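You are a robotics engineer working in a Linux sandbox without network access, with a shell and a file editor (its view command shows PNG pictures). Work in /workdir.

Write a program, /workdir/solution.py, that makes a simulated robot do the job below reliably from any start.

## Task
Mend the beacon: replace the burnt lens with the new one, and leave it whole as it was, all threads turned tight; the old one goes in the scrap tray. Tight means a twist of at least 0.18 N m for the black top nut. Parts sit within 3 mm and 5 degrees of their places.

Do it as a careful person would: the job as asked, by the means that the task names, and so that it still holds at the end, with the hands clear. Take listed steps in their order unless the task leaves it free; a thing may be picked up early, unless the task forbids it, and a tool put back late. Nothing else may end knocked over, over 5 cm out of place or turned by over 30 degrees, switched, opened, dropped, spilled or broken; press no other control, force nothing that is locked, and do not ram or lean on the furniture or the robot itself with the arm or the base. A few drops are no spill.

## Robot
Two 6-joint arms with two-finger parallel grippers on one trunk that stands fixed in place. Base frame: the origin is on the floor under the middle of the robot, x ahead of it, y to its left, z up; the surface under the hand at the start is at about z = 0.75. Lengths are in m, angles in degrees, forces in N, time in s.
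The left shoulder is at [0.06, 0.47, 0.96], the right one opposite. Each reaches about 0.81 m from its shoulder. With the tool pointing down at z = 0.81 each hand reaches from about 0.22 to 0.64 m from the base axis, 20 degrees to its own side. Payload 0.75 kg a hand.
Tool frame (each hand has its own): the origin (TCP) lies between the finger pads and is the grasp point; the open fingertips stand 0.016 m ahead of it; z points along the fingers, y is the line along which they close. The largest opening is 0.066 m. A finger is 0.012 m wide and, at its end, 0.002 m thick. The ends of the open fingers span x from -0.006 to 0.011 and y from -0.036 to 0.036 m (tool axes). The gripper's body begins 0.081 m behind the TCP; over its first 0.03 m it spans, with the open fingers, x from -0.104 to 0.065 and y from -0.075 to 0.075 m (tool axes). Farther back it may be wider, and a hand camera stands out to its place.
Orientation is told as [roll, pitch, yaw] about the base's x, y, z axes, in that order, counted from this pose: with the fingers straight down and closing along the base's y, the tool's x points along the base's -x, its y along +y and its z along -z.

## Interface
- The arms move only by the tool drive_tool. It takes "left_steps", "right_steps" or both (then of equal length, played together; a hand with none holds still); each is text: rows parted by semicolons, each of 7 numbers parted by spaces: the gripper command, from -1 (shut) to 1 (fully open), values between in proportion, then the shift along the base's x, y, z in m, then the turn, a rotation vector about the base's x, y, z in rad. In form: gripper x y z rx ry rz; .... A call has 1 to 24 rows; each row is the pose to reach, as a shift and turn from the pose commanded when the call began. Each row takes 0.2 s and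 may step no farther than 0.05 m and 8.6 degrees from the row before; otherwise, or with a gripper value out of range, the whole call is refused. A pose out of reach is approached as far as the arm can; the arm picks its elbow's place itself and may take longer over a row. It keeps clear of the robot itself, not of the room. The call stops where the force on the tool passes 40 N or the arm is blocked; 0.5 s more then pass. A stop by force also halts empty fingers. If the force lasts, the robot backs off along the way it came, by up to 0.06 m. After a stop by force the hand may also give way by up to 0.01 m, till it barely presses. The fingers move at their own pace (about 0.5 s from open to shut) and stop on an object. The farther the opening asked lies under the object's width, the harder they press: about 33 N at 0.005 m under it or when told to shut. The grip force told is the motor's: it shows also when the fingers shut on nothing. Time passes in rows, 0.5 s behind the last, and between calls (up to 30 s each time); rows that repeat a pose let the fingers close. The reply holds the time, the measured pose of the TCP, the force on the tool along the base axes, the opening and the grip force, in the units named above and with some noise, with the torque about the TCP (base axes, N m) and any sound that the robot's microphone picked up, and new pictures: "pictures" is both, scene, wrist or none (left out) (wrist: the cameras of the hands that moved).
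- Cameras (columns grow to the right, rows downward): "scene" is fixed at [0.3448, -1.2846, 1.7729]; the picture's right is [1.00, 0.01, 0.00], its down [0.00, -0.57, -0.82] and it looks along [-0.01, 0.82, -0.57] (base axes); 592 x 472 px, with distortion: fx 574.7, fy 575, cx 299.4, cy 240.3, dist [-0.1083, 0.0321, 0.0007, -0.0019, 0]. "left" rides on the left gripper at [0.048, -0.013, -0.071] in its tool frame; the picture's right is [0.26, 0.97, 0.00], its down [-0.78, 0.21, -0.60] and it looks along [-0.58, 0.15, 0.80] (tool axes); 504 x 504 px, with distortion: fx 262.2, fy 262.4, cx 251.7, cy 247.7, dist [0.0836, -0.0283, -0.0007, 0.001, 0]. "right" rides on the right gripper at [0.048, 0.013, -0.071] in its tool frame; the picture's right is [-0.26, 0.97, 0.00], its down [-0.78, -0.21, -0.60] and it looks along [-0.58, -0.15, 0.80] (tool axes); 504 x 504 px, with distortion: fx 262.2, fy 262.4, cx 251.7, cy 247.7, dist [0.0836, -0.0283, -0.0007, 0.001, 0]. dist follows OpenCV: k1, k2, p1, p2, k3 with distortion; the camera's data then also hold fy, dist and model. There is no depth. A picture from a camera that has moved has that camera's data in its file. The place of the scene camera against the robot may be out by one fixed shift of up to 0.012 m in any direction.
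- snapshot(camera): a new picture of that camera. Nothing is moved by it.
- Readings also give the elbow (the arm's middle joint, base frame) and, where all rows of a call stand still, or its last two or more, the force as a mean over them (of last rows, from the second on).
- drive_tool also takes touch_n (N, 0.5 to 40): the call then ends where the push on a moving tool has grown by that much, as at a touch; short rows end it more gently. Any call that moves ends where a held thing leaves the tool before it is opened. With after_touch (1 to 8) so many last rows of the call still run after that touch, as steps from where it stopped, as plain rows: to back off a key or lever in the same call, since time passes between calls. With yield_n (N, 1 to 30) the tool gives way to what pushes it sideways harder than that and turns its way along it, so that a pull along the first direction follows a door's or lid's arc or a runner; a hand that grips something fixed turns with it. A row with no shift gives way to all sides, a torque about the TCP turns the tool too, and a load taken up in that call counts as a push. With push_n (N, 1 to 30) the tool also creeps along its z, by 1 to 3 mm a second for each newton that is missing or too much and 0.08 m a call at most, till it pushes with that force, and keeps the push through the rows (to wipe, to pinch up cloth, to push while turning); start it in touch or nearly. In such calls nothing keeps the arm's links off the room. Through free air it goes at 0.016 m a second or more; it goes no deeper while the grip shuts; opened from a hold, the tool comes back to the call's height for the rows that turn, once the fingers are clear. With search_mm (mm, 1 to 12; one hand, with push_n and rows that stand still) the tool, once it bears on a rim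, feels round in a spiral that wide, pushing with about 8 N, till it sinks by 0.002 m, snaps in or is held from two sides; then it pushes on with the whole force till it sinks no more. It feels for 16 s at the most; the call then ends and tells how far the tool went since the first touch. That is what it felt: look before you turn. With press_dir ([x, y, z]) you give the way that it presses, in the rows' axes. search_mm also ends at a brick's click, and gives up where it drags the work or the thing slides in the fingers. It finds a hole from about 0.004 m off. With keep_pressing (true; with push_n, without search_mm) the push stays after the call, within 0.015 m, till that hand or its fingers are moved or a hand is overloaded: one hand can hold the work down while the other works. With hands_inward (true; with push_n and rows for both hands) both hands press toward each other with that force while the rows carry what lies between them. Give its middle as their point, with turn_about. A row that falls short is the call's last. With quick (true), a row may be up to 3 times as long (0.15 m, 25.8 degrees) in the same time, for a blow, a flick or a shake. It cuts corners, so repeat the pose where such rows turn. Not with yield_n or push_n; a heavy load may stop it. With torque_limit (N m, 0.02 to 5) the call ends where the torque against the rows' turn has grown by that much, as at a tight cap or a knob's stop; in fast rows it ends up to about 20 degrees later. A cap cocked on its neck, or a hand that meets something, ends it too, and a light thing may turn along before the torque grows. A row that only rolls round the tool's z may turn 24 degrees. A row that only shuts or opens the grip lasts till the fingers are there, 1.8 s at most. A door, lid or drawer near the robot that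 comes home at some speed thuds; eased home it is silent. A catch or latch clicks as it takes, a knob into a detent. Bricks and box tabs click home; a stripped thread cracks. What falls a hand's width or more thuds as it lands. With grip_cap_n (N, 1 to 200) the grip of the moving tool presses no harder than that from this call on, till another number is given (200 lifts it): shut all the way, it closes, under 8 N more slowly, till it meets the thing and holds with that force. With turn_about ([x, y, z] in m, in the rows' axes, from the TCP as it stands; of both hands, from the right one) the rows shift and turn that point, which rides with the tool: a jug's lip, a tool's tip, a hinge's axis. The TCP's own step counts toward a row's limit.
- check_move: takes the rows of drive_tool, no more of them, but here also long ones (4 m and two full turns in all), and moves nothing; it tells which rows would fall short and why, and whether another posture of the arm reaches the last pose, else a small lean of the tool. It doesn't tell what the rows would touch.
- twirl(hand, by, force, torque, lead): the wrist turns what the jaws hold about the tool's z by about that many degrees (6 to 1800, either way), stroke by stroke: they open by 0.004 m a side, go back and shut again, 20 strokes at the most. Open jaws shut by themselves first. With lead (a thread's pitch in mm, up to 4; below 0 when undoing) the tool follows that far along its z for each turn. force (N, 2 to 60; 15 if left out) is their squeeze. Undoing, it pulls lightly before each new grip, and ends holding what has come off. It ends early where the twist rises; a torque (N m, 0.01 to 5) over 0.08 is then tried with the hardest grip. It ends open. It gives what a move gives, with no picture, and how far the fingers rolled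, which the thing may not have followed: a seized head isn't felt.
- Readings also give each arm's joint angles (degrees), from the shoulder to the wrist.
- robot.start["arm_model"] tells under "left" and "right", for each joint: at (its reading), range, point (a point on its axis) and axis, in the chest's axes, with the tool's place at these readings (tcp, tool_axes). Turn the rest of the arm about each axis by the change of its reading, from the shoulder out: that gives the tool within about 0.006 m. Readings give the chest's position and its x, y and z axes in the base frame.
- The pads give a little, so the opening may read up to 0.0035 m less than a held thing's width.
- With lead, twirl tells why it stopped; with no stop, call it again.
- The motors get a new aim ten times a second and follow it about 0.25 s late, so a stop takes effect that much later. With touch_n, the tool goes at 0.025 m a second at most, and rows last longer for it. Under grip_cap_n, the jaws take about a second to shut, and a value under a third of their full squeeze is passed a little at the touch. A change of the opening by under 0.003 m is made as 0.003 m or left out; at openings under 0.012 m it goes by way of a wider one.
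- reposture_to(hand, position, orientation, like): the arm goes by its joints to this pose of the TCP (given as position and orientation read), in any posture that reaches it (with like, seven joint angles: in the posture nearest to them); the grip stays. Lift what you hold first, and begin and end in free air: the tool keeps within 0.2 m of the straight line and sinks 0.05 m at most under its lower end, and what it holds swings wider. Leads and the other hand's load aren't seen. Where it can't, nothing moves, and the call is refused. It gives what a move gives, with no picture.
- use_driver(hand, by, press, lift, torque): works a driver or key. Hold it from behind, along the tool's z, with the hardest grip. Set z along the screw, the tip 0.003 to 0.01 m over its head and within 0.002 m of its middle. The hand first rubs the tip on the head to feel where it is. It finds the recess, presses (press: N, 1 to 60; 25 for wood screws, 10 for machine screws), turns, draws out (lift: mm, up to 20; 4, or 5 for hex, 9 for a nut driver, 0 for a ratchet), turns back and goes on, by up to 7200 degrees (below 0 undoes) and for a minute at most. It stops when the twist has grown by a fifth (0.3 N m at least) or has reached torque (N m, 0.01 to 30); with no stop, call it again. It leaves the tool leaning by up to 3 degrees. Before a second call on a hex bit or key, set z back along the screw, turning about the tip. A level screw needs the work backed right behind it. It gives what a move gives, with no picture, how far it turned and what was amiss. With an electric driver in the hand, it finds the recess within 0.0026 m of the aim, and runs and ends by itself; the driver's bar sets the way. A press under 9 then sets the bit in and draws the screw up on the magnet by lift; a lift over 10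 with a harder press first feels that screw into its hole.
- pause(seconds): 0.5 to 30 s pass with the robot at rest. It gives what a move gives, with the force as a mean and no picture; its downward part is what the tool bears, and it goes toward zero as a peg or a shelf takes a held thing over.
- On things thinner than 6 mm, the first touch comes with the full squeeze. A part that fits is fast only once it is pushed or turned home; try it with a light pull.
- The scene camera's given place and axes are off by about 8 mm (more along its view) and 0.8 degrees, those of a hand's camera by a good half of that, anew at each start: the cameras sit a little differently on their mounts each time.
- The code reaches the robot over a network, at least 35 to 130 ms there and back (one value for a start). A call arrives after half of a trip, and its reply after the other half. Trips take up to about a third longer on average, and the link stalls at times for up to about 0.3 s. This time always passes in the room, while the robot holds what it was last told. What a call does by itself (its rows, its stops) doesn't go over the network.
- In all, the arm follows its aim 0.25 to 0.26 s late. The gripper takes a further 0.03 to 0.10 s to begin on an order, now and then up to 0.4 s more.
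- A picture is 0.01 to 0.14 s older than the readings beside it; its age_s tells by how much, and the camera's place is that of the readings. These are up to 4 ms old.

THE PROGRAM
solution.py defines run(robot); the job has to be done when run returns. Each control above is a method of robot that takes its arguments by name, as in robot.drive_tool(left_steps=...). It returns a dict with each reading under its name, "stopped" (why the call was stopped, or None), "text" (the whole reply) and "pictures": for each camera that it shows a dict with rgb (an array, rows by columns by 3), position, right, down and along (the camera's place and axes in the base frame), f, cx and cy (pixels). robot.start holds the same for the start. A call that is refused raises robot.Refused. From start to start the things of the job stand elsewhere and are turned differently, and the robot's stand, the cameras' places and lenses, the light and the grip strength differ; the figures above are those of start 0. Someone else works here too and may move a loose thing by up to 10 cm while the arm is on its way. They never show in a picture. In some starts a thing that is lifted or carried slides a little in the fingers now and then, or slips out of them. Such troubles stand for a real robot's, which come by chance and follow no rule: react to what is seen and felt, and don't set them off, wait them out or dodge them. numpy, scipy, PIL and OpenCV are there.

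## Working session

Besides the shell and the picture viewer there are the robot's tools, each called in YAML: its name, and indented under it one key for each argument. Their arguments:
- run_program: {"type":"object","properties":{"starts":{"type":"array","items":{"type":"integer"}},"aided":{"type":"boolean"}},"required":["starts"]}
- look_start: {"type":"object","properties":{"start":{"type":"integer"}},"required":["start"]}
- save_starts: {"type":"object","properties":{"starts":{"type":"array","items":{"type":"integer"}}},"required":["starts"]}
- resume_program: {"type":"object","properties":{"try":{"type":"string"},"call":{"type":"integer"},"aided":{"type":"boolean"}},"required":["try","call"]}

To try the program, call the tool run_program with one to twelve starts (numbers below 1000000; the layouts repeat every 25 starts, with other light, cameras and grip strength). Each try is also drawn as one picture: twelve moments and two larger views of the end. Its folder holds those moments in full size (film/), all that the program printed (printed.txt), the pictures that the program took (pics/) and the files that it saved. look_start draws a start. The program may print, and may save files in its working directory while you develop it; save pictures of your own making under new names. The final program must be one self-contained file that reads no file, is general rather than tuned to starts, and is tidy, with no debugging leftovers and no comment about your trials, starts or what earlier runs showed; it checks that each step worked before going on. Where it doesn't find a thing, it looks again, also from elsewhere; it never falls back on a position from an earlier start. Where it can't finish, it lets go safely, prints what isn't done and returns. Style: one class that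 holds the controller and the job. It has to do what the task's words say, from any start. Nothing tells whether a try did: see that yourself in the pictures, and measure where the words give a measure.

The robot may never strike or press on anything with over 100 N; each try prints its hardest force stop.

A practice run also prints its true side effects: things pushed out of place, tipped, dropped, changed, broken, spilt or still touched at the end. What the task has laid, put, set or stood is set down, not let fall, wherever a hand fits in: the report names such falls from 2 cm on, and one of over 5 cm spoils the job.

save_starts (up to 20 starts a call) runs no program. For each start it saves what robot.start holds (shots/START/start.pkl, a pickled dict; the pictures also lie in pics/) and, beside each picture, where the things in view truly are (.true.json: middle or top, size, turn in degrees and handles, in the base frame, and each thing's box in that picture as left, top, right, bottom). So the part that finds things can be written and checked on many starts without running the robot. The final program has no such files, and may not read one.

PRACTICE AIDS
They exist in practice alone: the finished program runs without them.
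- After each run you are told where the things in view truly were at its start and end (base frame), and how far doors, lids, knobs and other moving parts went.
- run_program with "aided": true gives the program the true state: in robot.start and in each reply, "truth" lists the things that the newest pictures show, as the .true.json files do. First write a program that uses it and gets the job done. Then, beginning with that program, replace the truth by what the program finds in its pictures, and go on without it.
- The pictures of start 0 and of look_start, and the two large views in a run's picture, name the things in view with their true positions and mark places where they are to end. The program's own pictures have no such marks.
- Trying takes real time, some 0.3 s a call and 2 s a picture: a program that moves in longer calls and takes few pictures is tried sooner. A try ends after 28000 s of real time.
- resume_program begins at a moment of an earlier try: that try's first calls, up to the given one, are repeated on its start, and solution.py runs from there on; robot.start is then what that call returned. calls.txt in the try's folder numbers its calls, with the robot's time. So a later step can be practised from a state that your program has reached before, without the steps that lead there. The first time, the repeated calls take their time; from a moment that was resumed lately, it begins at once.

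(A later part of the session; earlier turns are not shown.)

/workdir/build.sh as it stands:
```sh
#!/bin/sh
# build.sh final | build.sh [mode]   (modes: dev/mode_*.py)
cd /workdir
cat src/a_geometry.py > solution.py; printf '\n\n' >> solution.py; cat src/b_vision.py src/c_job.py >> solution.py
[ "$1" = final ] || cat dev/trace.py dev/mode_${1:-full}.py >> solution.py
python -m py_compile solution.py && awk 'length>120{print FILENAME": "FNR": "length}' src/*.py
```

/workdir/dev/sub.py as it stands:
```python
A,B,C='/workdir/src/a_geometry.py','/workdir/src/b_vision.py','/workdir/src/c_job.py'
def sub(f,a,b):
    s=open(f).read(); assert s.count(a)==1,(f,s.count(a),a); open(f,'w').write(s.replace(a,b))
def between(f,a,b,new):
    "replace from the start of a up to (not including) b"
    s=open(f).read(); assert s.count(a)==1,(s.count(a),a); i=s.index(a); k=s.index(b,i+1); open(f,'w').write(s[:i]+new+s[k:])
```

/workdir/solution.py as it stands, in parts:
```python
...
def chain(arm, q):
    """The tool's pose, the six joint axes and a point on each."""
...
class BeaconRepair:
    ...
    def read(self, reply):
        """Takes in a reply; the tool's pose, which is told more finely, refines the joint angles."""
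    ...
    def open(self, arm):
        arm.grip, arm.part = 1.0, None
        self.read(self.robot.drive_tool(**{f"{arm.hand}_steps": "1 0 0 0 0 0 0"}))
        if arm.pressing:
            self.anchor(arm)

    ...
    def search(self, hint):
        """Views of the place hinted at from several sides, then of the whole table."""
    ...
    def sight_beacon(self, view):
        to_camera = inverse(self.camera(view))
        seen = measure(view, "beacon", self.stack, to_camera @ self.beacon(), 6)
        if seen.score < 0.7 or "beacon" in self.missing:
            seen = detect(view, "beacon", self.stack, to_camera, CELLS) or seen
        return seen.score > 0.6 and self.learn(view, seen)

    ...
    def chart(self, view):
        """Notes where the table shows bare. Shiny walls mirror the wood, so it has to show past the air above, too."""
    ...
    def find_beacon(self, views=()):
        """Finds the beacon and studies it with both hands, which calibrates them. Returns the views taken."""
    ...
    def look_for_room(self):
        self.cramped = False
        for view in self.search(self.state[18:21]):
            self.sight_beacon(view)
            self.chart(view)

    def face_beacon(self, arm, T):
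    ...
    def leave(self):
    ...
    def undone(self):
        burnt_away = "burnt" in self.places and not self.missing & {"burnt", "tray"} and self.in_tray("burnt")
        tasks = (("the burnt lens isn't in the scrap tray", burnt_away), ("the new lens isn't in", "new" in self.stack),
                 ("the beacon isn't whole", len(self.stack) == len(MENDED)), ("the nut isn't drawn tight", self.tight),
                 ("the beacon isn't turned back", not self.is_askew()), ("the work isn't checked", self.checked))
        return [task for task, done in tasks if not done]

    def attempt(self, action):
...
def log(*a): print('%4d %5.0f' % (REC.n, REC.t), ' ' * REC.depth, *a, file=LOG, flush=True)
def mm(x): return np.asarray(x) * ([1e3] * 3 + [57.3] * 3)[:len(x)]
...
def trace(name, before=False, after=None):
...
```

```bash
cd /workdir && cat > /tmp/e.py <<'EOF'
exec(open('/workdir/dev/sub.py').read())
sub(C, '''        self.cramped = False
        for view in self.search(self.state[18:21]):
            self.sight_beacon(view)
            self.chart(view)
''', '''        """Charts the table again, from more sides, after a plan has failed for want of room."""
        self.cramped = False
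        for view in itertools.chain(self.find_beacon(), self.search(self.state[18:21])):
            self.chart(view)
''')
EOF
python /tmp/e.py && ./build.sh final && cp solution.py dev/final_052.py && cat > dev/mode_cramped.py <<'EOF'
trace('look_for_room', True, lambda j, a, r: 'corner %s bare %d' % (mm(j.corner), (j.votes > 0).sum()))
def MODE(j):
    j.attempt(j.step); j.cramped = True; log('corner', mm(j.corner), 'bare', (j.votes > 0).sum()); again = True
    for _ in range(60):
        if again and len(j.stack) == 3 and not any(a.part for a in j.arms): j.cramped, again = True, False
        if not j.attempt(j.step): break
    j.leave(); print(j.undone())
EOF
./build.sh cramped; diff dev/final_042.py dev/final_052.py
```

```text
43c43
< WOOD, GREEN, RED, ORANGE, BROWN, WHITE, GREY, BLACK, PLAIN = range(9)
---
> WOOD, GREEN, RED, ORANGE, BROWN, WHITE, GREY, BLACK, PLAIN, GLARE = range(10)
166c166,169
<     """Which pixels may be of each colour, judged against the table's wood so that the light doesn't matter."""
---
>     """Which pixels may be of each colour, judged against the table's wood so that the light doesn't matter.
> 
>     An overexposed channel may be brighter than it reads; where all three are, the colour is lost in glare.
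>     """
167a171
>     full_red, full_green, glare = r > 248, g > 248, image.min(-1) > 235
169c173,175
<     wood = np.median(image[warm], 0) if warm.mean() > 0.01 else np.array([200, 160, 115])
---
>     wood = np.median(image[warm], 0) if warm.mean() > 0.01 else np.array([200.0, 160.0, 115.0])
>     if wood[0] > 240 and (warm & ~full_red).any():
>         wood[0] = wood[1] * np.median(r[warm & ~full_red] / g[warm & ~full_red])
174c180,181
<     return np.array([(abs(red) < 0.09) & (abs(yellow) < 0.12) & (light > -0.8),
---
>     wooden = ((red > -0.09) | full_red) & (red < 0.09) & ((yellow > -0.12) | full_green) & (yellow < 0.12)
>     return np.array([wooden & (light > -0.8) & ~glare,
177c184
<                      (red > 0.12) & (red < 0.55) & (yellow > 0.14) & (light > -1.15),
---
>                      (red > 0.12 * ~full_red) & (red < 0.55) & (yellow > 0.14) & (light > -1.15),
180c187
<                      neutral & (light > -0.85) & (light < 0.05),
---
>                      neutral & (light > -0.85),
182c189,190
<                      sooty | (red < 0) & (red > -0.45) & (yellow < -0.15)])
---
>                      sooty | (red < 0) & (red > -0.45) & (yellow < -0.15),
>                      glare])
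604c612
<         self.surveyed, self.checked, self.heading, self.troubles = False, False, 0.0, Counter()
---
>         self.surveyed, self.cramped, self.checked, self.heading, self.troubles = False, False, False, 0.0, Counter()
877c885,886
<         require(free.any(), "there is no room on the table")
---
>         self.cramped = not free.any()
>         require(not self.cramped, "there is no room on the table")
1000c1009
<         seen = in_sight(view, pixels)
---
>         seen = in_sight(view, pixels) & ~marked(view.masks[GLARE], pixels)
1039c1048,1049
<         seen, wood = in_sight(view, pixels).all(1) & (length(points[:, 0]) < 0.65), marked(view.masks[WOOD], pixels)
---
>         wood, glare = (marked(view.masks[colour], pixels) for colour in (WOOD, GLARE))
>         seen = (in_sight(view, pixels) & ~glare).all(1) & (length(points[:, 0]) < 0.65)
1140a1151,1156
>     def look_for_room(self):
>         """Charts the table again, from more sides, after a plan has failed for want of room."""
>         self.cramped = False
>         for view in itertools.chain(self.find_beacon(), self.search(self.state[18:21])):
>             self.chart(view)
> 
1170a1187
>             self.cramped = name in self.stack
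1349c1366,1367
<         require(cost < BARRED, "no grip serves to move the beacon")
---
>         self.cramped = cost >= BARRED
>         require(not self.cramped, "no grip serves to move the beacon")
1496a1515,1516
>         elif self.cramped:
>             self.look_for_room()
```

run_program:
  starts: [1001,1007,1022]
  aided: true

```text
start 1001: the program ran to its end; ended at 1085 s after 616 calls; force stops 0; side effects: none; picture: runs/052_start1001/film.png
truly, at the start (base frame, m): beacon base middle [0.357, 0.035, 0.863], turned -69.0 degrees; green lens middle [0.357, 0.035, 0.832], turned -69.0 degrees; red lens middle [0.357, 0.035, 0.896], turned -69.0 degrees; white sounder middle [0.357, 0.035, 0.924], turned -69.0 degrees; black top nut middle [0.357, 0.035, 0.947], turned -69.0 degrees; burnt lens middle [0.357, 0.035, 0.864], turned -69.0 degrees; col scrap top [0.355, -0.246, 0.754], turned -80.0 degrees; scrap tray middle [0.355, -0.246, 0.764], turned -80.0 degrees
truly, at the end (base frame, m): beacon base middle [0.347, 0.048, 0.833], turned -74.0 degrees; green lens middle [0.347, 0.048, 0.802], turned -74.0 degrees; new lens middle [0.346, 0.049, 0.834], turned 171.0 degrees; red lens middle [0.347, 0.048, 0.866], turned -76.0 degrees; white sounder middle [0.347, 0.048, 0.894], turned -53.0 degrees; black top nut middle [0.347, 0.048, 0.917], turned 31.0 degrees; burnt lens middle [0.359, -0.24, 0.77], turned -45.0 degrees; col scrap top [0.355, -0.246, 0.754], turned -80.0 degrees; scrap tray middle [0.355, -0.246, 0.764], turned -80.0 degrees
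truly, parts that move: cable test button slides from 0 (shut) to 2 (open) mm: -0 at the start, -0 to -0 on the way, -0 at the end; label print button slides from 0 (shut) to 2 (open) mm: -0 at the start, -0 to -0 on the way, -0 at the end; dock clone button slides from 0 (shut) to 2 (open) mm: -0 at the start, -0 to -0 on the way, -0 at the end; cable tester power switch slides from 0 (shut) to 12 (open) mm: 0 at the start, 0 to 0 on the way, 0 at the end
[]

start 1007: the program ran to its end; ended at 1318 s after 786 calls; force stops 0; side effects: none; picture: runs/052_start1007/film.png
truly, at the start (base frame, m): beacon base middle [0.501, -0.085, 0.833], turned -114.0 degrees; green lens middle [0.501, -0.085, 0.802], turned -114.0 degrees; new lens middle [0.508, 0.026, 0.766], turned -66.0 degrees; red lens middle [0.501, -0.085, 0.866], turned -114.0 degrees; white sounder middle [0.501, -0.085, 0.894], turned -114.0 degrees; black top nut middle [0.501, -0.085, 0.917], turned -114.0 degrees; burnt lens middle [0.501, -0.085, 0.834], turned -114.0 degrees; col scrap top [0.415, -0.324, 0.754], turned -101.0 degrees; scrap tray middle [0.415, -0.324, 0.764], turned -101.0 degrees; hard drive middle [0.642, -0.235, 0.76], turned -89.0 degrees; hard drive middle [0.643, -0.366, 0.76], turned -91.0 degrees
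truly, at the end (base frame, m): beacon base middle [0.501, -0.085, 0.833], turned -115.0 degrees; green lens middle [0.502, -0.084, 0.802], turned -115.0 degrees; new lens middle [0.502, -0.084, 0.834], turned -90.0 degrees; red lens middle [0.501, -0.085, 0.866], turned -115.0 degrees; white sounder middle [0.501, -0.085, 0.894], turned -69.0 degrees; black top nut middle [0.501, -0.085, 0.917], turned 83.0 degrees; burnt lens middle [0.414, -0.324, 0.77], turned -160.0 degrees; col scrap top [0.415, -0.324, 0.754], turned -101.0 degrees; scrap tray middle [0.415, -0.324, 0.764], turned -101.0 degrees
truly, parts that move: cable test button slides from 0 (shut) to 2 (open) mm: -0 at the start, -0 to -0 on the way, -0 at the end; cable tester power switch slides from 0 (shut) to 12 (open) mm: 0 at the start, 0 to 0 on the way, 0 at the end; label print button slides from 0 (shut) to 2 (open) mm: -0 at the start, -0 to -0 on the way, -0 at the end; dock clone button slides from 0 (shut) to 2 (open) mm: -0 at the start, -0 to -0 on the way, -0 at the end
[]

start 1022: the program ran to its end; ended at 894 s after 514 calls; force stops 0; side effects: none; picture: runs/052_start1022/film.png
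truly, at the start (base frame, m): beacon base middle [0.267, 0.067, 0.833], turned -102.0 degrees; green lens middle [0.267, 0.067, 0.802], turned -102.0 degrees; new lens middle [0.302, 0.142, 0.766], turned -86.0 degrees; red lens middle [0.267, 0.067, 0.866], turned -102.0 degrees; white sounder middle [0.267, 0.067, 0.894], turned -102.0 degrees; black top nut middle [0.267, 0.067, 0.917], turned -102.0 degrees; burnt lens middle [0.267, 0.067, 0.834], turned -102.0 degrees; col scrap top [0.258, -0.13, 0.754], turned -91.0 degrees; scrap tray middle [0.258, -0.13, 0.764], turned -91.0 degrees; case screw middle [0.472, 0.173, 0.768], turned 10.0 degrees; patch lead middle [0.502, 0.009, 0.753]; hard drive middle [0.492, -0.185, 0.76], turned -88.0 degrees; steel parts dish middle [0.49, 0.185, 0.771], turned -90.0 degrees; case screw middle [0.5, 0.205, 0.768], turned -70.0 degrees; case screw middle [0.51, 0.167, 0.768], turned 125.0 degrees; right patch plug middle [0.568, -0.09, 0.757], turned -90.0 degrees
truly, at the end (base frame, m): beacon base middle [0.263, 0.068, 0.833], turned -117.0 degrees; green lens middle [0.264, 0.068, 0.802], turned -117.0 degrees; new lens middle [0.263, 0.068, 0.834], turned -168.0 degrees; red lens middle [0.263, 0.069, 0.866], turned -118.0 degrees; white sounder middle [0.264, 0.068, 0.894], turned -117.0 degrees; black top nut middle [0.263, 0.068, 0.917], turned -28.0 degrees; burnt lens middle [0.258, -0.135, 0.77], turned -77.0 degrees; col scrap top [0.258, -0.13, 0.754], turned -91.0 degrees; scrap tray middle [0.258, -0.13, 0.764], turned -91.0 degrees; hard drive middle [0.493, -0.316, 0.76], turned -91.0 degrees; case screw middle [0.472, 0.173, 0.768], turned 10.0 degrees; hard drive middle [0.492, -0.445, 0.76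], turned -89.0 degrees; case screw middle [0.5, 0.205, 0.768], turned -70.0 degrees; steel parts dish middle [0.49, 0.185, 0.771], turned -90.0 degrees; hard drive middle [0.492, -0.185, 0.76], turned -88.0 degrees
truly, parts that move: label print button slides from 0 (shut) to 2 (open) mm: -0 at the start, -0 to -0 on the way, -0 at the end; cable test button slides from 0 (shut) to 2 (open) mm: -0 at the start, -0 to -0 on the way, -0 at the end; cable tester power switch slides from 0 (shut) to 12 (open) mm: 0 at the start, 0 to 0 on the way, 0 at the end; dock clone button slides from 0 (shut) to 2 (open) mm: -0 at the start, -0 to -0 on the way, -0 at the end; dock test button slides from 0 (shut) to 2 (open) mm: -0 at the start, -0 to -0 on the way, -0 at the end
[]
```

```bash
cd /workdir && grep -hE 'look_for_room ends|corner|!!!' runs/052_*/dev.txt | cut -c1-130; ./build.sh final && cmp solution.py dev/final_052.py && rm -rf dev/src_052 && cp -r src dev/src_052; python -m pyflakes solution.py 2>&1 | head; grep -nE 'open\(|pickle|truth|import os' solution.py
```

```text
  30    71  corner [250.0 255.0] bare 9328
  79   191  look_for_room ends -> None corner [250.0 265.0] bare 10041
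 354   688  look_for_room ends -> None corner [250.0 260.0] bare 10663
 616  1085  END mishaps {} corner [250.0 260.0] [] cpu 59
  33    72  corner [295.0 255.0] bare 9488
  82   196  look_for_room ends -> None corner [300.0 265.0] bare 10052
 382   700  look_for_room ends -> None corner [300.0 265.0] bare 10354
 786  1318  END mishaps {} corner [300.0 265.0] [] cpu 44
  31    74  corner [185.0 305.0] bare 9649
  79   197  look_for_room ends -> None corner [185.0 305.0] bare 10402
 240   482  look_for_room ends -> None corner [185.0 305.0] bare 10398
 514   894  END mishaps {} corner [185.0 305.0] [] cpu 44
python3.13: No module named pyflakes
762:    def open(self, arm):
1304:        self.open(arm)
1438:            self.open(arm)
1550:                self.open(arm)
```

run_program:
  starts: [337,351,360,357,343,339,340,347,350,355,344,358]

```text
start 337: the program ran to its end; ended at 847 s after 488 calls; force stops 0; side effects: none; picture: runs/053_start337/film.png
truly, at the start (base frame, m): beacon base middle [0.39, 0.182, 0.863], turned -83.0 degrees; green lens middle [0.39, 0.182, 0.832], turned -83.0 degrees; new lens middle [0.388, 0.175, 0.766], turned -102.0 degrees; red lens middle [0.39, 0.182, 0.896], turned -83.0 degrees; white sounder middle [0.39, 0.182, 0.924], turned -83.0 degrees; black top nut middle [0.39, 0.182, 0.947], turned -83.0 degrees; burnt lens middle [0.39, 0.182, 0.864], turned -83.0 degrees; col scrap top [0.348, -0.009, 0.754], turned 100.0 degrees; scrap tray middle [0.348, -0.009, 0.764], turned 100.0 degrees; case screw middle [0.522, 0.273, 0.768], turned 10.0 degrees; steel parts dish middle [0.54, 0.285, 0.771], turned -90.0 degrees; case screw middle [0.55, 0.305, 0.768], turned -70.0 degrees; case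 screw middle [0.56, 0.267, 0.768], turned 125.0 degrees; hard drive middle [0.542, -0.085, 0.76], turned -89.0 degrees; patch lead middle [0.553, 0.109, 0.753]; paper ball middle [0.638, 0.362, 0.768]
truly, at the end (base frame, m): beacon base middle [0.394, 0.183, 0.833], turned -86.0 degrees; green lens middle [0.394, 0.183, 0.802], turned -86.0 degrees; new lens middle [0.395, 0.183, 0.834], turned -126.0 degrees; red lens middle [0.394, 0.183, 0.866], turned -90.0 degrees; white sounder middle [0.394, 0.183, 0.894], turned -87.0 degrees; black top nut middle [0.394, 0.183, 0.917], turned 6.0 degrees; burnt lens middle [0.354, -0.01, 0.77], turned -62.0 degrees; col scrap top [0.348, -0.009, 0.754], turned 100.0 degrees; case screw middle [0.522, 0.273, 0.768], turned 10.0 degrees; cross screwdriver middle [0.485, -0.505, 0.765], turned -86.0 degrees
truly, parts that move: cable tester power switch slides from 0 (shut) to 12 (open) mm: 0 at the start, 0 to 0 on the way, 0 at the end; cable test button slides from 0 (shut) to 2 (open) mm: -0 at the start, -0 to -0 on the way, -0 at the end
The beacon is mended.

start 351: the program ran to its end; ended at 979 s after 578 calls; force stops 0; side effects: none; picture: runs/053_start351/film.png
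truly, at the start (base frame, m): beacon base middle [0.357, 0.035, 0.863], turned -69.0 degrees; green lens middle [0.357, 0.035, 0.832], turned -69.0 degrees; new lens middle [0.357, 0.044, 0.766], turned -68.0 degrees; red lens middle [0.357, 0.035, 0.896], turned -69.0 degrees; white sounder middle [0.357, 0.035, 0.924], turned -69.0 degrees; black top nut middle [0.357, 0.035, 0.947], turned -69.0 degrees; burnt lens middle [0.357, 0.035, 0.864], turned -69.0 degrees; col scrap top [0.354, -0.247, 0.754], turned -80.0 degrees; scrap tray middle [0.354, -0.247, 0.764], turned -80.0 degrees; case screw middle [0.572, 0.123, 0.768], turned 10.0 degrees; steel parts dish middle [0.59, 0.135, 0.771], turned -90.0 degrees; case screw middle [0.6, 0.155, 0.768], turned -70.0 degrees; case screw middle [0.61, 0.117, 0.768], turned 125.0 degrees; hard drive middle [0.592, -0.235, 0.76], turned -89.0 degrees; patch lead middle [0.602, -0.041, 0.753]; paper ball middle [0.688, 0.212, 0.768]
truly, at the end (base frame, m): beacon base middle [0.35, 0.038, 0.833], turned -73.0 degrees; green lens middle [0.35, 0.038, 0.802], turned -73.0 degrees; new lens middle [0.35, 0.039, 0.834], turned -166.0 degrees; red lens middle [0.35, 0.038, 0.866], turned -72.0 degrees; white sounder middle [0.35, 0.038, 0.894], turned -69.0 degrees; black top nut middle [0.35, 0.038, 0.917], turned 33.0 degrees; burnt lens middle [0.359, -0.247, 0.77], turned -66.0 degrees; col scrap top [0.355, -0.247, 0.754], turned -80.0 degrees; scrap tray middle [0.355, -0.247, 0.764], turned -80.0 degrees
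truly, parts that move: cable test button slides from 0 (shut) to 2 (open) mm: -0 at the start, -0 to -0 on the way, -0 at the end
Trouble: the beacon slipped out of the fingers.
The beacon is mended.

start 360: the program ran to its end; ended at 1094 s after 667 calls; force stops 0; side effects: none; picture: runs/053_start360/film.png
truly, at the start (base frame, m): beacon base middle [0.348, 0.157, 0.863], turned -137.0 degrees; green lens middle [0.348, 0.157, 0.832], turned -137.0 degrees; new lens middle [0.351, 0.169, 0.766], turned -104.0 degrees; red lens middle [0.348, 0.156, 0.896], turned -137.0 degrees; white sounder middle [0.348, 0.156, 0.924], turned -137.0 degrees; black top nut middle [0.348, 0.156, 0.947], turned -137.0 degrees; burnt lens middle [0.348, 0.157, 0.864], turned -137.0 degrees; col scrap top [0.357, -0.109, 0.754], turned 78.0 degrees; scrap tray middle [0.357, -0.109, 0.764], turned 78.0 degrees; patch lead middle [0.553, 0.059, 0.753]; hard drive middle [0.542, -0.135, 0.76], turned -89.0 degrees; steel parts dish middle [0.54, 0.235, 0.771], turned -90.0 degrees; right patch plug middle [0.618, -0.04, 0.757], turned -90.0 degrees; left patch plug middle [0.618, 0.06, 0.757], turned -90.0 degrees
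truly, at the end (base frame, m): beacon base middle [0.338, 0.157, 0.833], turned -148.0 degrees; green lens middle [0.339, 0.156, 0.802], turned -148.0 degrees; new lens middle [0.338, 0.157, 0.834], turned -69.0 degrees; red lens middle [0.338, 0.157, 0.866], turned 67.0 degrees; white sounder middle [0.338, 0.157, 0.894], turned -125.0 degrees; black top nut middle [0.338, 0.157, 0.917], turned -120.0 degrees; burnt lens middle [0.356, -0.113, 0.77], turned 176.0 degrees; col scrap top [0.357, -0.109, 0.754], turned 78.0 degrees; scrap tray middle [0.357, -0.109, 0.764], turned 78.0 degrees; case screw middle [0.522, 0.223, 0.768], turned 10.0 degrees
truly, parts that move: cable tester power switch slides from 0 (shut) to 12 (open) mm: 0 at the start, 0 to 0 on the way, 0 at the end; label print button slides from 0 (shut) to 2 (open) mm: -0 at the start, -0 to -0 on the way, -0 at the end; dock clone button slides from 0 (shut) to 2 (open) mm: -0 at the start, -0 to -0 on the way, -0 at the end; cable test button slides from 0 (shut) to 2 (open) mm: -0 at the start, -0 to -0 on the way, -0 at the end
Trouble: the beacon slipped out of the fingers.
Trouble: the red lens slipped out of the fingers.
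Trouble: the red lens slipped out of the fingers.
The beacon is mended.

start 357: the program ran to its end; ended at 1165 s after 722 calls; force stops 0; side effects: none; picture: runs/053_start357/film.png
truly, at the start (base frame, m): beacon base middle [0.501, -0.085, 0.833], turned -114.0 degrees; green lens middle [0.501, -0.085, 0.802], turned -114.0 degrees; new lens middle [0.508, 0.026, 0.766], turned -66.0 degrees; red lens middle [0.501, -0.085, 0.866], turned -114.0 degrees; white sounder middle [0.501, -0.085, 0.894], turned -114.0 degrees; black top nut middle [0.501, -0.085, 0.917], turned -114.0 degrees; burnt lens middle [0.501, -0.085, 0.834], turned -114.0 degrees; col scrap top [0.415, -0.324, 0.754], turned -101.0 degrees; scrap tray middle [0.415, -0.324, 0.764], turned -101.0 degrees; case screw middle [0.622, 0.123, 0.768], turned 10.0 degrees; steel parts dish middle [0.64, 0.135, 0.771], turned -90.0 degrees; case screw middle [0.65, 0.155, 0.768], turned -70.0 degrees; patch lead middle [0.652, -0.041, 0.753]; hard drive middle [0.642, -0.235, 0.76], turned -89.0 degrees
truly, at the end (base frame, m): beacon base middle [0.501, -0.083, 0.833], turned -117.0 degrees; green lens middle [0.501, -0.082, 0.802], turned -117.0 degrees; new lens middle [0.501, -0.082, 0.834], turned -71.0 degrees; red lens middle [0.5, -0.083, 0.866], turned -30.0 degrees; white sounder middle [0.5, -0.084, 0.894], turned -118.0 degrees; black top nut middle [0.501, -0.083, 0.917], turned 75.0 degrees; burnt lens middle [0.413, -0.328, 0.77], turned 178.0 degrees; col scrap top [0.415, -0.324, 0.754], turned -101.0 degrees; scrap tray middle [0.415, -0.324, 0.764], turned -101.0 degrees
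truly, parts that move: cable tester power switch slides from 0 (shut) to 12 (open) mm: 0 at the start, 0 to 0 on the way, 0 at the end; label print button slides from 0 (shut) to 2 (open) mm: -0 at the start, -0 to -0 on the way, -0 at the end; dock clone button slides from 0 (shut) to 2 (open) mm: -0 at the start, -0 to -0 on the way, -0 at the end
Trouble: the red lens can't be put on as it is held.
Trouble: the red lens slipped out of the fingers.
Trouble: the fingers missed the nut.
The beacon is mended.

start 343: the program ran to its end; ended at 769 s after 489 calls; force stops 0; side effects: none; picture: runs/053_start343/film.png
truly, at the start (base frame, m): beacon base middle [0.382, 0.096, 0.833], turned -92.0 degrees; green lens middle [0.382, 0.096, 0.802], turned -92.0 degrees; new lens middle [0.508, 0.253, 0.789], turned 43.0 degrees; red lens middle [0.382, 0.096, 0.866], turned -92.0 degrees; white sounder middle [0.382, 0.096, 0.894], turned -92.0 degrees; black top nut middle [0.382, 0.096, 0.917], turned -92.0 degrees; burnt lens middle [0.382, 0.096, 0.834], turned -92.0 degrees; col scrap top [0.323, -0.173, 0.754], turned -75.0 degrees; scrap tray middle [0.323, -0.173, 0.764], turned -75.0 degrees; hard drive middle [0.492, -0.085, 0.76], turned -89.0 degrees; case screw middle [0.472, 0.273, 0.768], turned 10.0 degrees; steel parts dish middle [0.49, 0.285, 0.771], turned -90.0 degrees; case screw middle [0.5, 0.305, 0.768], turned -70.0 degrees; hard drive middle [0.493, -0.216, 0.76], turned -91.0 degrees; case screw middle [0.547, 0.28, 0.768], turned 122.0 degrees; patch lead middle [0.503, 0.109, 0.753]
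truly, at the end (base frame, m): beacon base middle [0.376, 0.096, 0.833], turned -101.0 degrees; green lens middle [0.376, 0.097, 0.802], turned -101.0 degrees; new lens middle [0.376, 0.097, 0.834], turned -64.0 degrees; red lens middle [0.376, 0.097, 0.866], turned -74.0 degrees; white sounder middle [0.375, 0.096, 0.894], turned -101.0 degrees; black top nut middle [0.376, 0.096, 0.917], turned -28.0 degrees; burnt lens middle [0.322, -0.172, 0.77], turned -91.0 degrees; col scrap top [0.323, -0.173, 0.754], turned -75.0 degrees; scrap tray middle [0.323, -0.173, 0.764], turned -75.0 degrees; case screw middle [0.472, 0.273, 0.768], turned 10.0 degrees; cross screwdriver middle [0.435, -0.505, 0.765], turned -86.0 degrees; steel parts dish middle [0.49, 0.285, 0.771], turned -90.0 degrees; hard drive middle [0.492, -0.345, 0.76], turned -89.0 degrees; hard drive middle [0.493, -0.216, 0.76], turned -91.0 degrees
truly, parts that move: cable tester power switch slides from 0 (shut) to 12 (open) mm: 0 at the start, 0 to 0 on the way, 0 at the end; cable test button slides from 0 (shut) to 2 (open) mm: -0 at the start, -0 to -0 on the way, -0 at the end; dock clone button slides from 0 (shut) to 2 (open) mm: -0 at the start, -0 to -0 on the way, -0 at the end; dock test button slides from 0 (shut) to 2 (open) mm: -0 at the start, -0 to -0 on the way, -0 at the end; label print button slides from 0 (shut) to 2 (open) mm: -0 at the start, -0 to -0 on the way, -0 at the end
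The beacon is mended.

start 339: the program ran to its end; ended at 712 s after 443 calls; force stops 0; side effects: none; picture: runs/053_start339/film.png
truly, at the start (base frame, m): beacon base middle [0.287, 0.132, 0.833], turned -88.0 degrees; green lens middle [0.287, 0.132, 0.802], turned -88.0 degrees; new lens middle [0.632, 0.113, 0.768], turned 117.0 degrees; red lens middle [0.287, 0.132, 0.866], turned -88.0 degrees; white sounder middle [0.287, 0.132, 0.894], turned -88.0 degrees; black top nut middle [0.287, 0.132, 0.917], turned -88.0 degrees; burnt lens middle [0.287, 0.132, 0.834], turned -88.0 degrees; col scrap top [0.286, -0.061, 0.754], turned -102.0 degrees; scrap tray middle [0.286, -0.061, 0.764], turned -102.0 degrees; patch lead middle [0.502, 0.009, 0.753]; case screw middle [0.472, 0.173, 0.768], turned 10.0 degrees; case screw middle [0.5, 0.205, 0.768], turned -70.0 degrees; steel parts dish middle [0.49, 0.185, 0.771], turned -90.0 degrees; case screw middle [0.51, 0.167, 0.768], turned 125.0 degrees; hard drive middle [0.492, -0.185, 0.76], turned -88.0 degrees; left patch plug middle [0.568, 0.01, 0.757], turned -90.0 degrees
truly, at the end (base frame, m): beacon base middle [0.284, 0.139, 0.833], turned -89.0 degrees; green lens middle [0.284, 0.138, 0.802], turned -89.0 degrees; new lens middle [0.284, 0.138, 0.834], turned 18.0 degrees; red lens middle [0.284, 0.139, 0.866], turned -91.0 degrees; white sounder middle [0.284, 0.139, 0.894], turned -90.0 degrees; black top nut middle [0.284, 0.139, 0.917], turned 16.0 degrees; burnt lens middle [0.29, -0.06, 0.77], turned -106.0 degrees; col scrap top [0.286, -0.061, 0.754], turned -102.0 degrees; scrap tray middle [0.286, -0.061, 0.764], turned -102.0 degrees; hard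 drive middle [0.493, -0.316, 0.76], turned -91.0 degrees; case screw middle [0.472, 0.173, 0.768], turned 10.0 degrees; case screw middle [0.5, 0.205, 0.768], turned -70.0 degrees; flat screwdriver middle [0.52, 0.53, 1.295], turned -90.0 degrees; hard drive middle [0.492, -0.445, 0.76], turned -89.0 degrees; steel parts dish middle [0.49, 0.185, 0.771], turned -90.0 degrees
truly, parts that move: cable tester power switch slides from 0 (shut) to 12 (open) mm: 0 at the start, 0 to 0 on the way, 0 at the end; desk lamp switch slides from 0 (shut) to 2 (open) mm: -0 at the start, -0 to -0 on the way, -0 at the end
The beacon is mended.

start 340: the program ran to its end; ended at 689 s after 433 calls; force stops 0; side effects: none; picture: runs/053_start340/film.png
truly, at the start (base frame, m): beacon base middle [0.396, 0.24, 0.833], turned -117.0 degrees; green lens middle [0.395, 0.239, 0.802], turned -116.0 degrees; new lens middle [0.608, 0.184, 0.77], turned 158.0 degrees; red lens middle [0.395, 0.239, 0.866], turned -116.0 degrees; white sounder middle [0.395, 0.239, 0.894], turned -116.0 degrees; black top nut middle [0.396, 0.24, 0.917], turned -114.0 degrees; burnt lens middle [0.395, 0.239, 0.834], turned -116.0 degrees; col scrap top [0.397, 0.038, 0.754], turned -164.0 degrees; scrap tray middle [0.397, 0.038, 0.764], turned -164.0 degrees
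truly, at the end (base frame, m): beacon base middle [0.381, 0.244, 0.833], turned -131.0 degrees; green lens middle [0.381, 0.243, 0.802], turned -131.0 degrees; new lens middle [0.381, 0.244, 0.834], turned -161.0 degrees; red lens middle [0.381, 0.244, 0.866], turned -136.0 degrees; white sounder middle [0.381, 0.244, 0.894], turned -132.0 degrees; black top nut middle [0.381, 0.244, 0.917], turned -80.0 degrees; burnt lens middle [0.395, 0.04, 0.77], turned -138.0 degrees; col scrap top [0.397, 0.038, 0.754], turned -164.0 degrees
Trouble: the new lens slipped out of the fingers.
The beacon is mended.

start 347: the program ran to its end; ended at 665 s after 412 calls; force stops 0; side effects: none; picture: runs/053_start347/film.png
truly, at the start (base frame, m): beacon base middle [0.267, 0.067, 0.833], turned -102.0 degrees; green lens middle [0.267, 0.067, 0.802], turned -102.0 degrees; new lens middle [0.302, 0.142, 0.766], turned -86.0 degrees; red lens middle [0.267, 0.067, 0.866], turned -102.0 degrees; white sounder middle [0.267, 0.067, 0.894], turned -102.0 degrees; black top nut middle [0.267, 0.067, 0.917], turned -102.0 degrees; burnt lens middle [0.267, 0.067, 0.834], turned -102.0 degrees; col scrap top [0.258, -0.131, 0.754], turned -91.0 degrees; scrap tray middle [0.258, -0.131, 0.764], turned -91.0 degrees; patch lead middle [0.502, 0.009, 0.753]; hard drive middle [0.492, -0.185, 0.76], turned -89.0 degrees; right patch plug middle [0.568, -0.09, 0.757], turned -90.0 degrees; left patch plug middle [0.568, 0.01, 0.757], turned -90.0 degrees; case screw middle [0.472, 0.173, 0.768], turned 10.0 degrees; steel parts dish middle [0.49, 0.185, 0.771], turned -90.0 degrees; case screw middle [0.5, 0.205, 0.768], turned -70.0 degrees
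truly, at the end (base frame, m): beacon base middle [0.267, 0.068, 0.833], turned -102.0 degrees; green lens middle [0.267, 0.068, 0.802], turned -102.0 degrees; new lens middle [0.266, 0.068, 0.834], turned -154.0 degrees; red lens middle [0.267, 0.068, 0.866], turned -103.0 degrees; white sounder middle [0.267, 0.068, 0.894], turned -103.0 degrees; black top nut middle [0.267, 0.068, 0.917], turned -28.0 degrees; burnt lens middle [0.26, -0.13, 0.77], turned -79.0 degrees; col scrap top [0.258, -0.131, 0.754], turned -91.0 degrees; scrap tray middle [0.258, -0.131, 0.764], turned -91.0 degrees; hard drive middle [0.493, -0.316, 0.76], turned -91.0 degrees; case screw middle [0.472, 0.173, 0.768], turned 10.0 degrees; hard drive middle [0.492, -0.445, 0.76], turned -89.0 degrees; case screw middle [0.5, 0.205, 0.768], turned -70.0 degrees; steel parts dish middle [0.49, 0.185, 0.771], turned -90.0 degrees; hard drive middle [0.492, -0.185, 0.76], turned -89.0 degrees
The beacon is mended.

start 350: the program ran to its end; ended at 1097 s after 654 calls; force stops 0; side effects: none; picture: runs/053_start350/film.png
truly, at the start (base frame, m): beacon base middle [0.427, -0.008, 0.833], turned -82.0 degrees; green lens middle [0.427, -0.008, 0.802], turned -82.0 degrees; new lens middle [0.496, 0.155, 0.766], turned -100.0 degrees; red lens middle [0.427, -0.008, 0.866], turned -82.0 degrees; white sounder middle [0.427, -0.008, 0.894], turned -82.0 degrees; black top nut middle [0.427, -0.008, 0.917], turned -82.0 degrees; burnt lens middle [0.427, -0.008, 0.834], turned -82.0 degrees; col scrap top [0.437, -0.159, 0.754], turned -86.0 degrees; scrap tray middle [0.437, -0.159, 0.764], turned -86.0 degrees; hard drive middle [0.642, -0.135, 0.76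], turned -88.0 degrees; hard drive middle [0.643, -0.266, 0.76], turned -91.0 degrees
truly, at the end (base frame, m): beacon base middle [0.426, -0.007, 0.833], turned -79.0 degrees; green lens middle [0.427, -0.007, 0.802], turned -79.0 degrees; new lens middle [0.427, -0.007, 0.834], turned -142.0 degrees; red lens middle [0.427, -0.006, 0.866], turned -80.0 degrees; white sounder middle [0.427, -0.006, 0.894], turned -85.0 degrees; black top nut middle [0.426, -0.007, 0.917], turned 110.0 degrees; burnt lens middle [0.441, -0.158, 0.77], turned -59.0 degrees; col scrap top [0.437, -0.159, 0.754], turned -86.0 degrees; scrap tray middle [0.437, -0.159, 0.764], turned -86.0 degrees
truly, parts that move: cable tester power switch slides from 0 (shut) to 12 (open) mm: 0 at the start, 0 to 0 on the way, 0 at the end; cable test button slides from 0 (shut) to 2 (open) mm: -0 at the start, -0 to -0 on the way, -0 at the end; dock clone button slides from 0 (shut) to 2 (open) mm: -0 at the start, -0 to -0 on the way, -0 at the end; dock test button slides from 0 (shut) to 2 (open) mm: -0 at the start, -0 to -0 on the way, -0 at the end; label print button slides from 0 (shut) to 2 (open) mm: -0 at the start, -0 to -0 on the way, -0 at the end
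The beacon is mended.

start 355: the program ran to its end; ended at 1015 s after 607 calls; force stops 0; side effects: none; picture: runs/053_start355/film.png
truly, at the start (base frame, m): beacon base middle [0.406, 0.007, 0.833], turned -75.0 degrees; green lens middle [0.406, 0.007, 0.802], turned -75.0 degrees; new lens middle [0.447, 0.194, 0.766], turned -91.0 degrees; red lens middle [0.406, 0.007, 0.866], turned -75.0 degrees; white sounder middle [0.406, 0.007, 0.894], turned -75.0 degrees; black top nut middle [0.406, 0.007, 0.917], turned -75.0 degrees; burnt lens middle [0.406, 0.007, 0.834], turned -75.0 degrees; col scrap top [0.475, -0.215, 0.754], turned -104.0 degrees; scrap tray middle [0.475, -0.215, 0.764], turned -104.0 degrees; hard drive middle [0.643, -0.266, 0.76], turned -91.0 degrees; hard drive middle [0.642, -0.135, 0.76], turned -89.0 degrees; steel parts dish middle [0.64, 0.235, 0.771], turned -90.0 degrees; hard drive middle [0.642, -0.395, 0.76], turned -89.0 degrees; patch lead middle [0.653, 0.059, 0.753]
truly, at the end (base frame, m): beacon base middle [0.406, 0.007, 0.833], turned -72.0 degrees; green lens middle [0.406, 0.008, 0.802], turned -72.0 degrees; new lens middle [0.407, 0.007, 0.834], turned -114.0 degrees; red lens middle [0.406, 0.008, 0.866], turned -72.0 degrees; white sounder middle [0.406, 0.006, 0.894], turned -60.0 degrees; black top nut middle [0.406, 0.007, 0.917], turned 108.0 degrees; burnt lens middle [0.48, -0.209, 0.77], turned -112.0 degrees; col scrap top [0.475, -0.215, 0.754], turned -104.0 degrees; scrap tray middle [0.475, -0.215, 0.764], turned -104.0 degrees
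truly, parts that move: dock clone button slides from 0 (shut) to 2 (open) mm: -0 at the start, -0 to -0 on the way, -0 at the end; label print button slides from 0 (shut) to 2 (open) mm: -0 at the start, -0 to -0 on the way, -0 at the end; dock test button slides from 0 (shut) to 2 (open) mm: -0 at the start, -0 to -0 on the way, -0 at the end; cable tester power switch slides from 0 (shut) to 12 (open) mm: 0 at the start, 0 to 0 on the way, 0 at the end; cable test button slides from 0 (shut) to 2 (open) mm: -0 at the start, -0 to -0 on the way, -0 at the end
The beacon is mended.

start 344: the program ran to its end; ended at 810 s after 518 calls; force stops 0; side effects: none; picture: runs/053_start344/film.png
truly, at the start (base frame, m): beacon base middle [0.407, 0.132, 0.833], turned -98.0 degrees; green lens middle [0.406, 0.132, 0.802], turned -101.0 degrees; new lens middle [0.307, 0.034, 0.766], turned -152.0 degrees; red lens middle [0.406, 0.132, 0.866], turned -101.0 degrees; white sounder middle [0.406, 0.132, 0.894], turned -101.0 degrees; black top nut middle [0.407, 0.132, 0.917], turned -95.0 degrees; burnt lens middle [0.406, 0.132, 0.834], turned -101.0 degrees; col scrap top [0.419, -0.108, 0.754], turned 174.0 degrees; scrap tray middle [0.419, -0.108, 0.764], turned 174.0 degrees; hard drive middle [0.592, -0.185, 0.76], turned -89.0 degrees; patch lead middle [0.602, 0.009, 0.753]; right patch plug middle [0.668, -0.09, 0.757], turned -90.0 degrees; hard drive middle [0.593, -0.316, 0.76], turned -91.0 degrees; left patch plug middle [0.668, 0.01, 0.757], turned -90.0 degrees; steel parts dish middle [0.59, 0.185, 0.771], turned -90.0 degrees
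truly, at the end (base frame, m): beacon base middle [0.398, 0.139, 0.833], turned -98.0 degrees; green lens middle [0.398, 0.138, 0.802], turned -101.0 degrees; new lens middle [0.399, 0.138, 0.834], turned -131.0 degrees; red lens middle [0.397, 0.139, 0.866], turned -100.0 degrees; white sounder middle [0.397, 0.139, 0.894], turned -100.0 degrees; black top nut middle [0.398, 0.139, 0.917], turned -21.0 degrees; burnt lens middle [0.416, -0.11, 0.77], turned -122.0 degrees; col scrap top [0.419, -0.108, 0.754], turned 174.0 degrees; scrap tray middle [0.419, -0.108, 0.764], turned 174.0 degrees
The beacon is mended.

start 358: the program ran to its end; ended at 611 s after 380 calls; force stops 0; side effects: none; picture: runs/053_start358/film.png
truly, at the start (base frame, m): beacon base middle [0.319, -0.093, 0.833], turned -107.0 degrees; green lens middle [0.319, -0.093, 0.802], turned -107.0 degrees; new lens middle [0.401, -0.003, 0.766], turned -123.0 degrees; red lens middle [0.319, -0.093, 0.866], turned -107.0 degrees; white sounder middle [0.319, -0.093, 0.894], turned -107.0 degrees; black top nut middle [0.319, -0.093, 0.917], turned -107.0 degrees; burnt lens middle [0.319, -0.093, 0.834], turned -107.0 degrees; col scrap top [0.353, -0.313, 0.754], turned -125.0 degrees; case screw middle [0.522, 0.123, 0.768], turned 10.0 degrees; steel parts dish middle [0.54, 0.135, 0.771], turned -90.0 degrees; case screw middle [0.56, 0.117, 0.768], turned 125.0 degrees; scrap tray middle [0.353, -0.313, 0.764], turned -125.0 degrees; case screw middle [0.55, 0.155, 0.768], turned -70.0 degrees; patch lead middle [0.552, -0.041, 0.753]; left patch plug middle [0.618, -0.04, 0.757], turned -90.0 degrees; hard drive middle [0.542, -0.235, 0.76], turned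 -89.0 degrees
truly, at the end (base frame, m): beacon base middle [0.318, -0.101, 0.833], turned -119.0 degrees; green lens middle [0.318, -0.101, 0.802], turned -119.0 degrees; new lens middle [0.319, -0.101, 0.834], turned -135.0 degrees; red lens middle [0.318, -0.101, 0.866], turned -120.0 degrees; white sounder middle [0.318, -0.102, 0.894], turned -139.0 degrees; black top nut middle [0.318, -0.101, 0.917], turned -33.0 degrees; burnt lens middle [0.352, -0.315, 0.77], turned -129.0 degrees; col scrap top [0.353, -0.313, 0.754], turned -125.0 degrees; scrap tray middle [0.353, -0.313, 0.764], turned -125.0 degrees
truly, parts that move: dock clone button slides from 0 (shut) to 2 (open) mm: -0 at the start, -0 to -0 on the way, -0 at the end; cable tester power switch slides from 0 (shut) to 12 (open) mm: 0 at the start, 0 to 0 on the way, 0 at the end; label print button slides from 0 (shut) to 2 (open) mm: -0 at the start, -0 to -0 on the way, -0 at the end
The beacon is mended.
```

```bash
cd /workdir; ls runs/053_start360/film | head -20; python - <<'EOF'
from PIL import Image
print(Image.open('/workdir/runs/053_start360/film.png').size)
EOF
sed -n 28,75p runs/053_start360/calls.txt | tr '\n' ';'; echo; sed -n 28,110p runs/053_start351/calls.txt | tr '\n' ';'
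```

```text
00_0s.png
01_44s.png
02_76s.png
03_127s.png
04_192s.png
05_274s.png
06_342s.png
07_478s.png
08_659s.png
09_861s.png
10_957s.png
11_1094s.png
(1280, 1000)
28 70.3 s drive_tool;29 70.4 s snapshot;30 75.6 s drive_tool;31 75.7 s snapshot;32 91.3 s drive_tool;33 91.4 s snapshot;34 92.5 s drive_tool;35 95.2 s drive_tool;36 96.0 s drive_tool;37 96.8 s drive_tool;38 97.6 s drive_tool;39 98.8 s drive_tool;40 99.7 s drive_tool;41 100.5 s drive_tool;42 101.3 s drive_tool;43 102.1 s drive_tool;44 103.0 s drive_tool;45 103.8 s drive_tool;46 105.2 s drive_tool;47 107.5 s drive_tool;48 108.3 s reposture_to;49 109.5 s drive_tool;50 110.3 s reposture_to;51 111.2 s reposture_to;52 117.2 s drive_tool;53 118.8 s drive_tool;54 118.9 s snapshot;55 121.8 s drive_tool;56 121.9 s snapshot;57 126.6 s drive_tool;58 126.7 s snapshot;59 133.0 s drive_tool;60 133.1 s snapshot;61 137.9 s drive_tool;62 143.2 s drive_tool;63 143.3 s snapshot;64 146.8 s drive_tool;65 147.0 s snapshot;66 152.3 s drive_tool;67 152.4 s snapshot;68 158.9 s drive_tool;69 162.2 s drive_tool;70 162.3 s snapshot;71 163.4 s drive_tool;72 166.0 s drive_tool;73 166.8 s drive_tool;74 167.7 s drive_tool;75 168.5 s drive_tool;
28 67.6 s snapshot;29 73.9 s drive_tool;30 74.1 s snapshot;31 88.8 s drive_tool;32 92.7 s drive_tool;33 92.8 s snapshot;34 94.5 s drive_tool;35 97.1 s drive_tool;36 97.9 s drive_tool;37 98.9 s drive_tool;38 99.7 s drive_tool;39 100.5 s drive_tool;40 101.3 s drive_tool;41 102.1 s drive_tool;42 103.5 s drive_tool;43 105.9 s drive_tool;44 106.8 s reposture_to;45 107.6 s reposture_to;46 108.8 s drive_tool;47 109.6 s reposture_to;48 114.5 s drive_tool;49 117.4 s drive_tool;50 117.5 s snapshot;51 120.4 s drive_tool;52 120.5 s snapshot;53 125.6 s drive_tool;54 125.7 s snapshot;55 131.9 s drive_tool;56 132.0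 s snapshot;57 137.4 s drive_tool;58 141.0 s drive_tool;59 141.1 s snapshot;60 145.9 s drive_tool;61 146.0 s snapshot;62 152.3 s drive_tool;63 152.4 s snapshot;64 158.8 s drive_tool;65 164.2 s drive_tool;66 164.3 s snapshot;67 165.7 s drive_tool;68 168.7 s drive_tool;69 169.5 s drive_tool;70 170.3 s drive_tool;71 171.1 s drive_tool;72 171.9 s drive_tool;73 172.7 s drive_tool;74 173.6 s drive_tool;75 175.0 s drive_tool;76 175.8 s drive_tool;77 176.7 s drive_tool;78 177.6 s drive_tool;79 178.4 s drive_tool;80 179.8 s drive_tool;81 182.2 s drive_tool;82 187.6 s drive_tool;83 190.8 s drive_tool;84 193.0 s drive_tool;85 193.8 s reposture_to;86 195.0 s drive_tool;87 195.8 s reposture_to;88 200.4 s drive_tool;89 201.2 s reposture_to;90 202.0 s reposture_to;91 203.0 s drive_tool;92 205.0 s drive_tool;93 211.1 s drive_tool;94 213.1 s drive_tool;95 213.1 s snapshot;96 216.2 s drive_tool;97 216.3 s snapshot;98 221.1 s drive_tool;99 221.2 s snapshot;100 226.9 s drive_tool;101 227.0 s snapshot;102 233.2 s drive_tool;103 238.2 s drive_tool;104 238.3 s snapshot;105 241.9 s drive_tool;106 242.0 s snapshot;107 247.2 s drive_tool;108 247.3 s snapshot;109 253.6 s drive_tool;110 256.7 s drive_tool;
```

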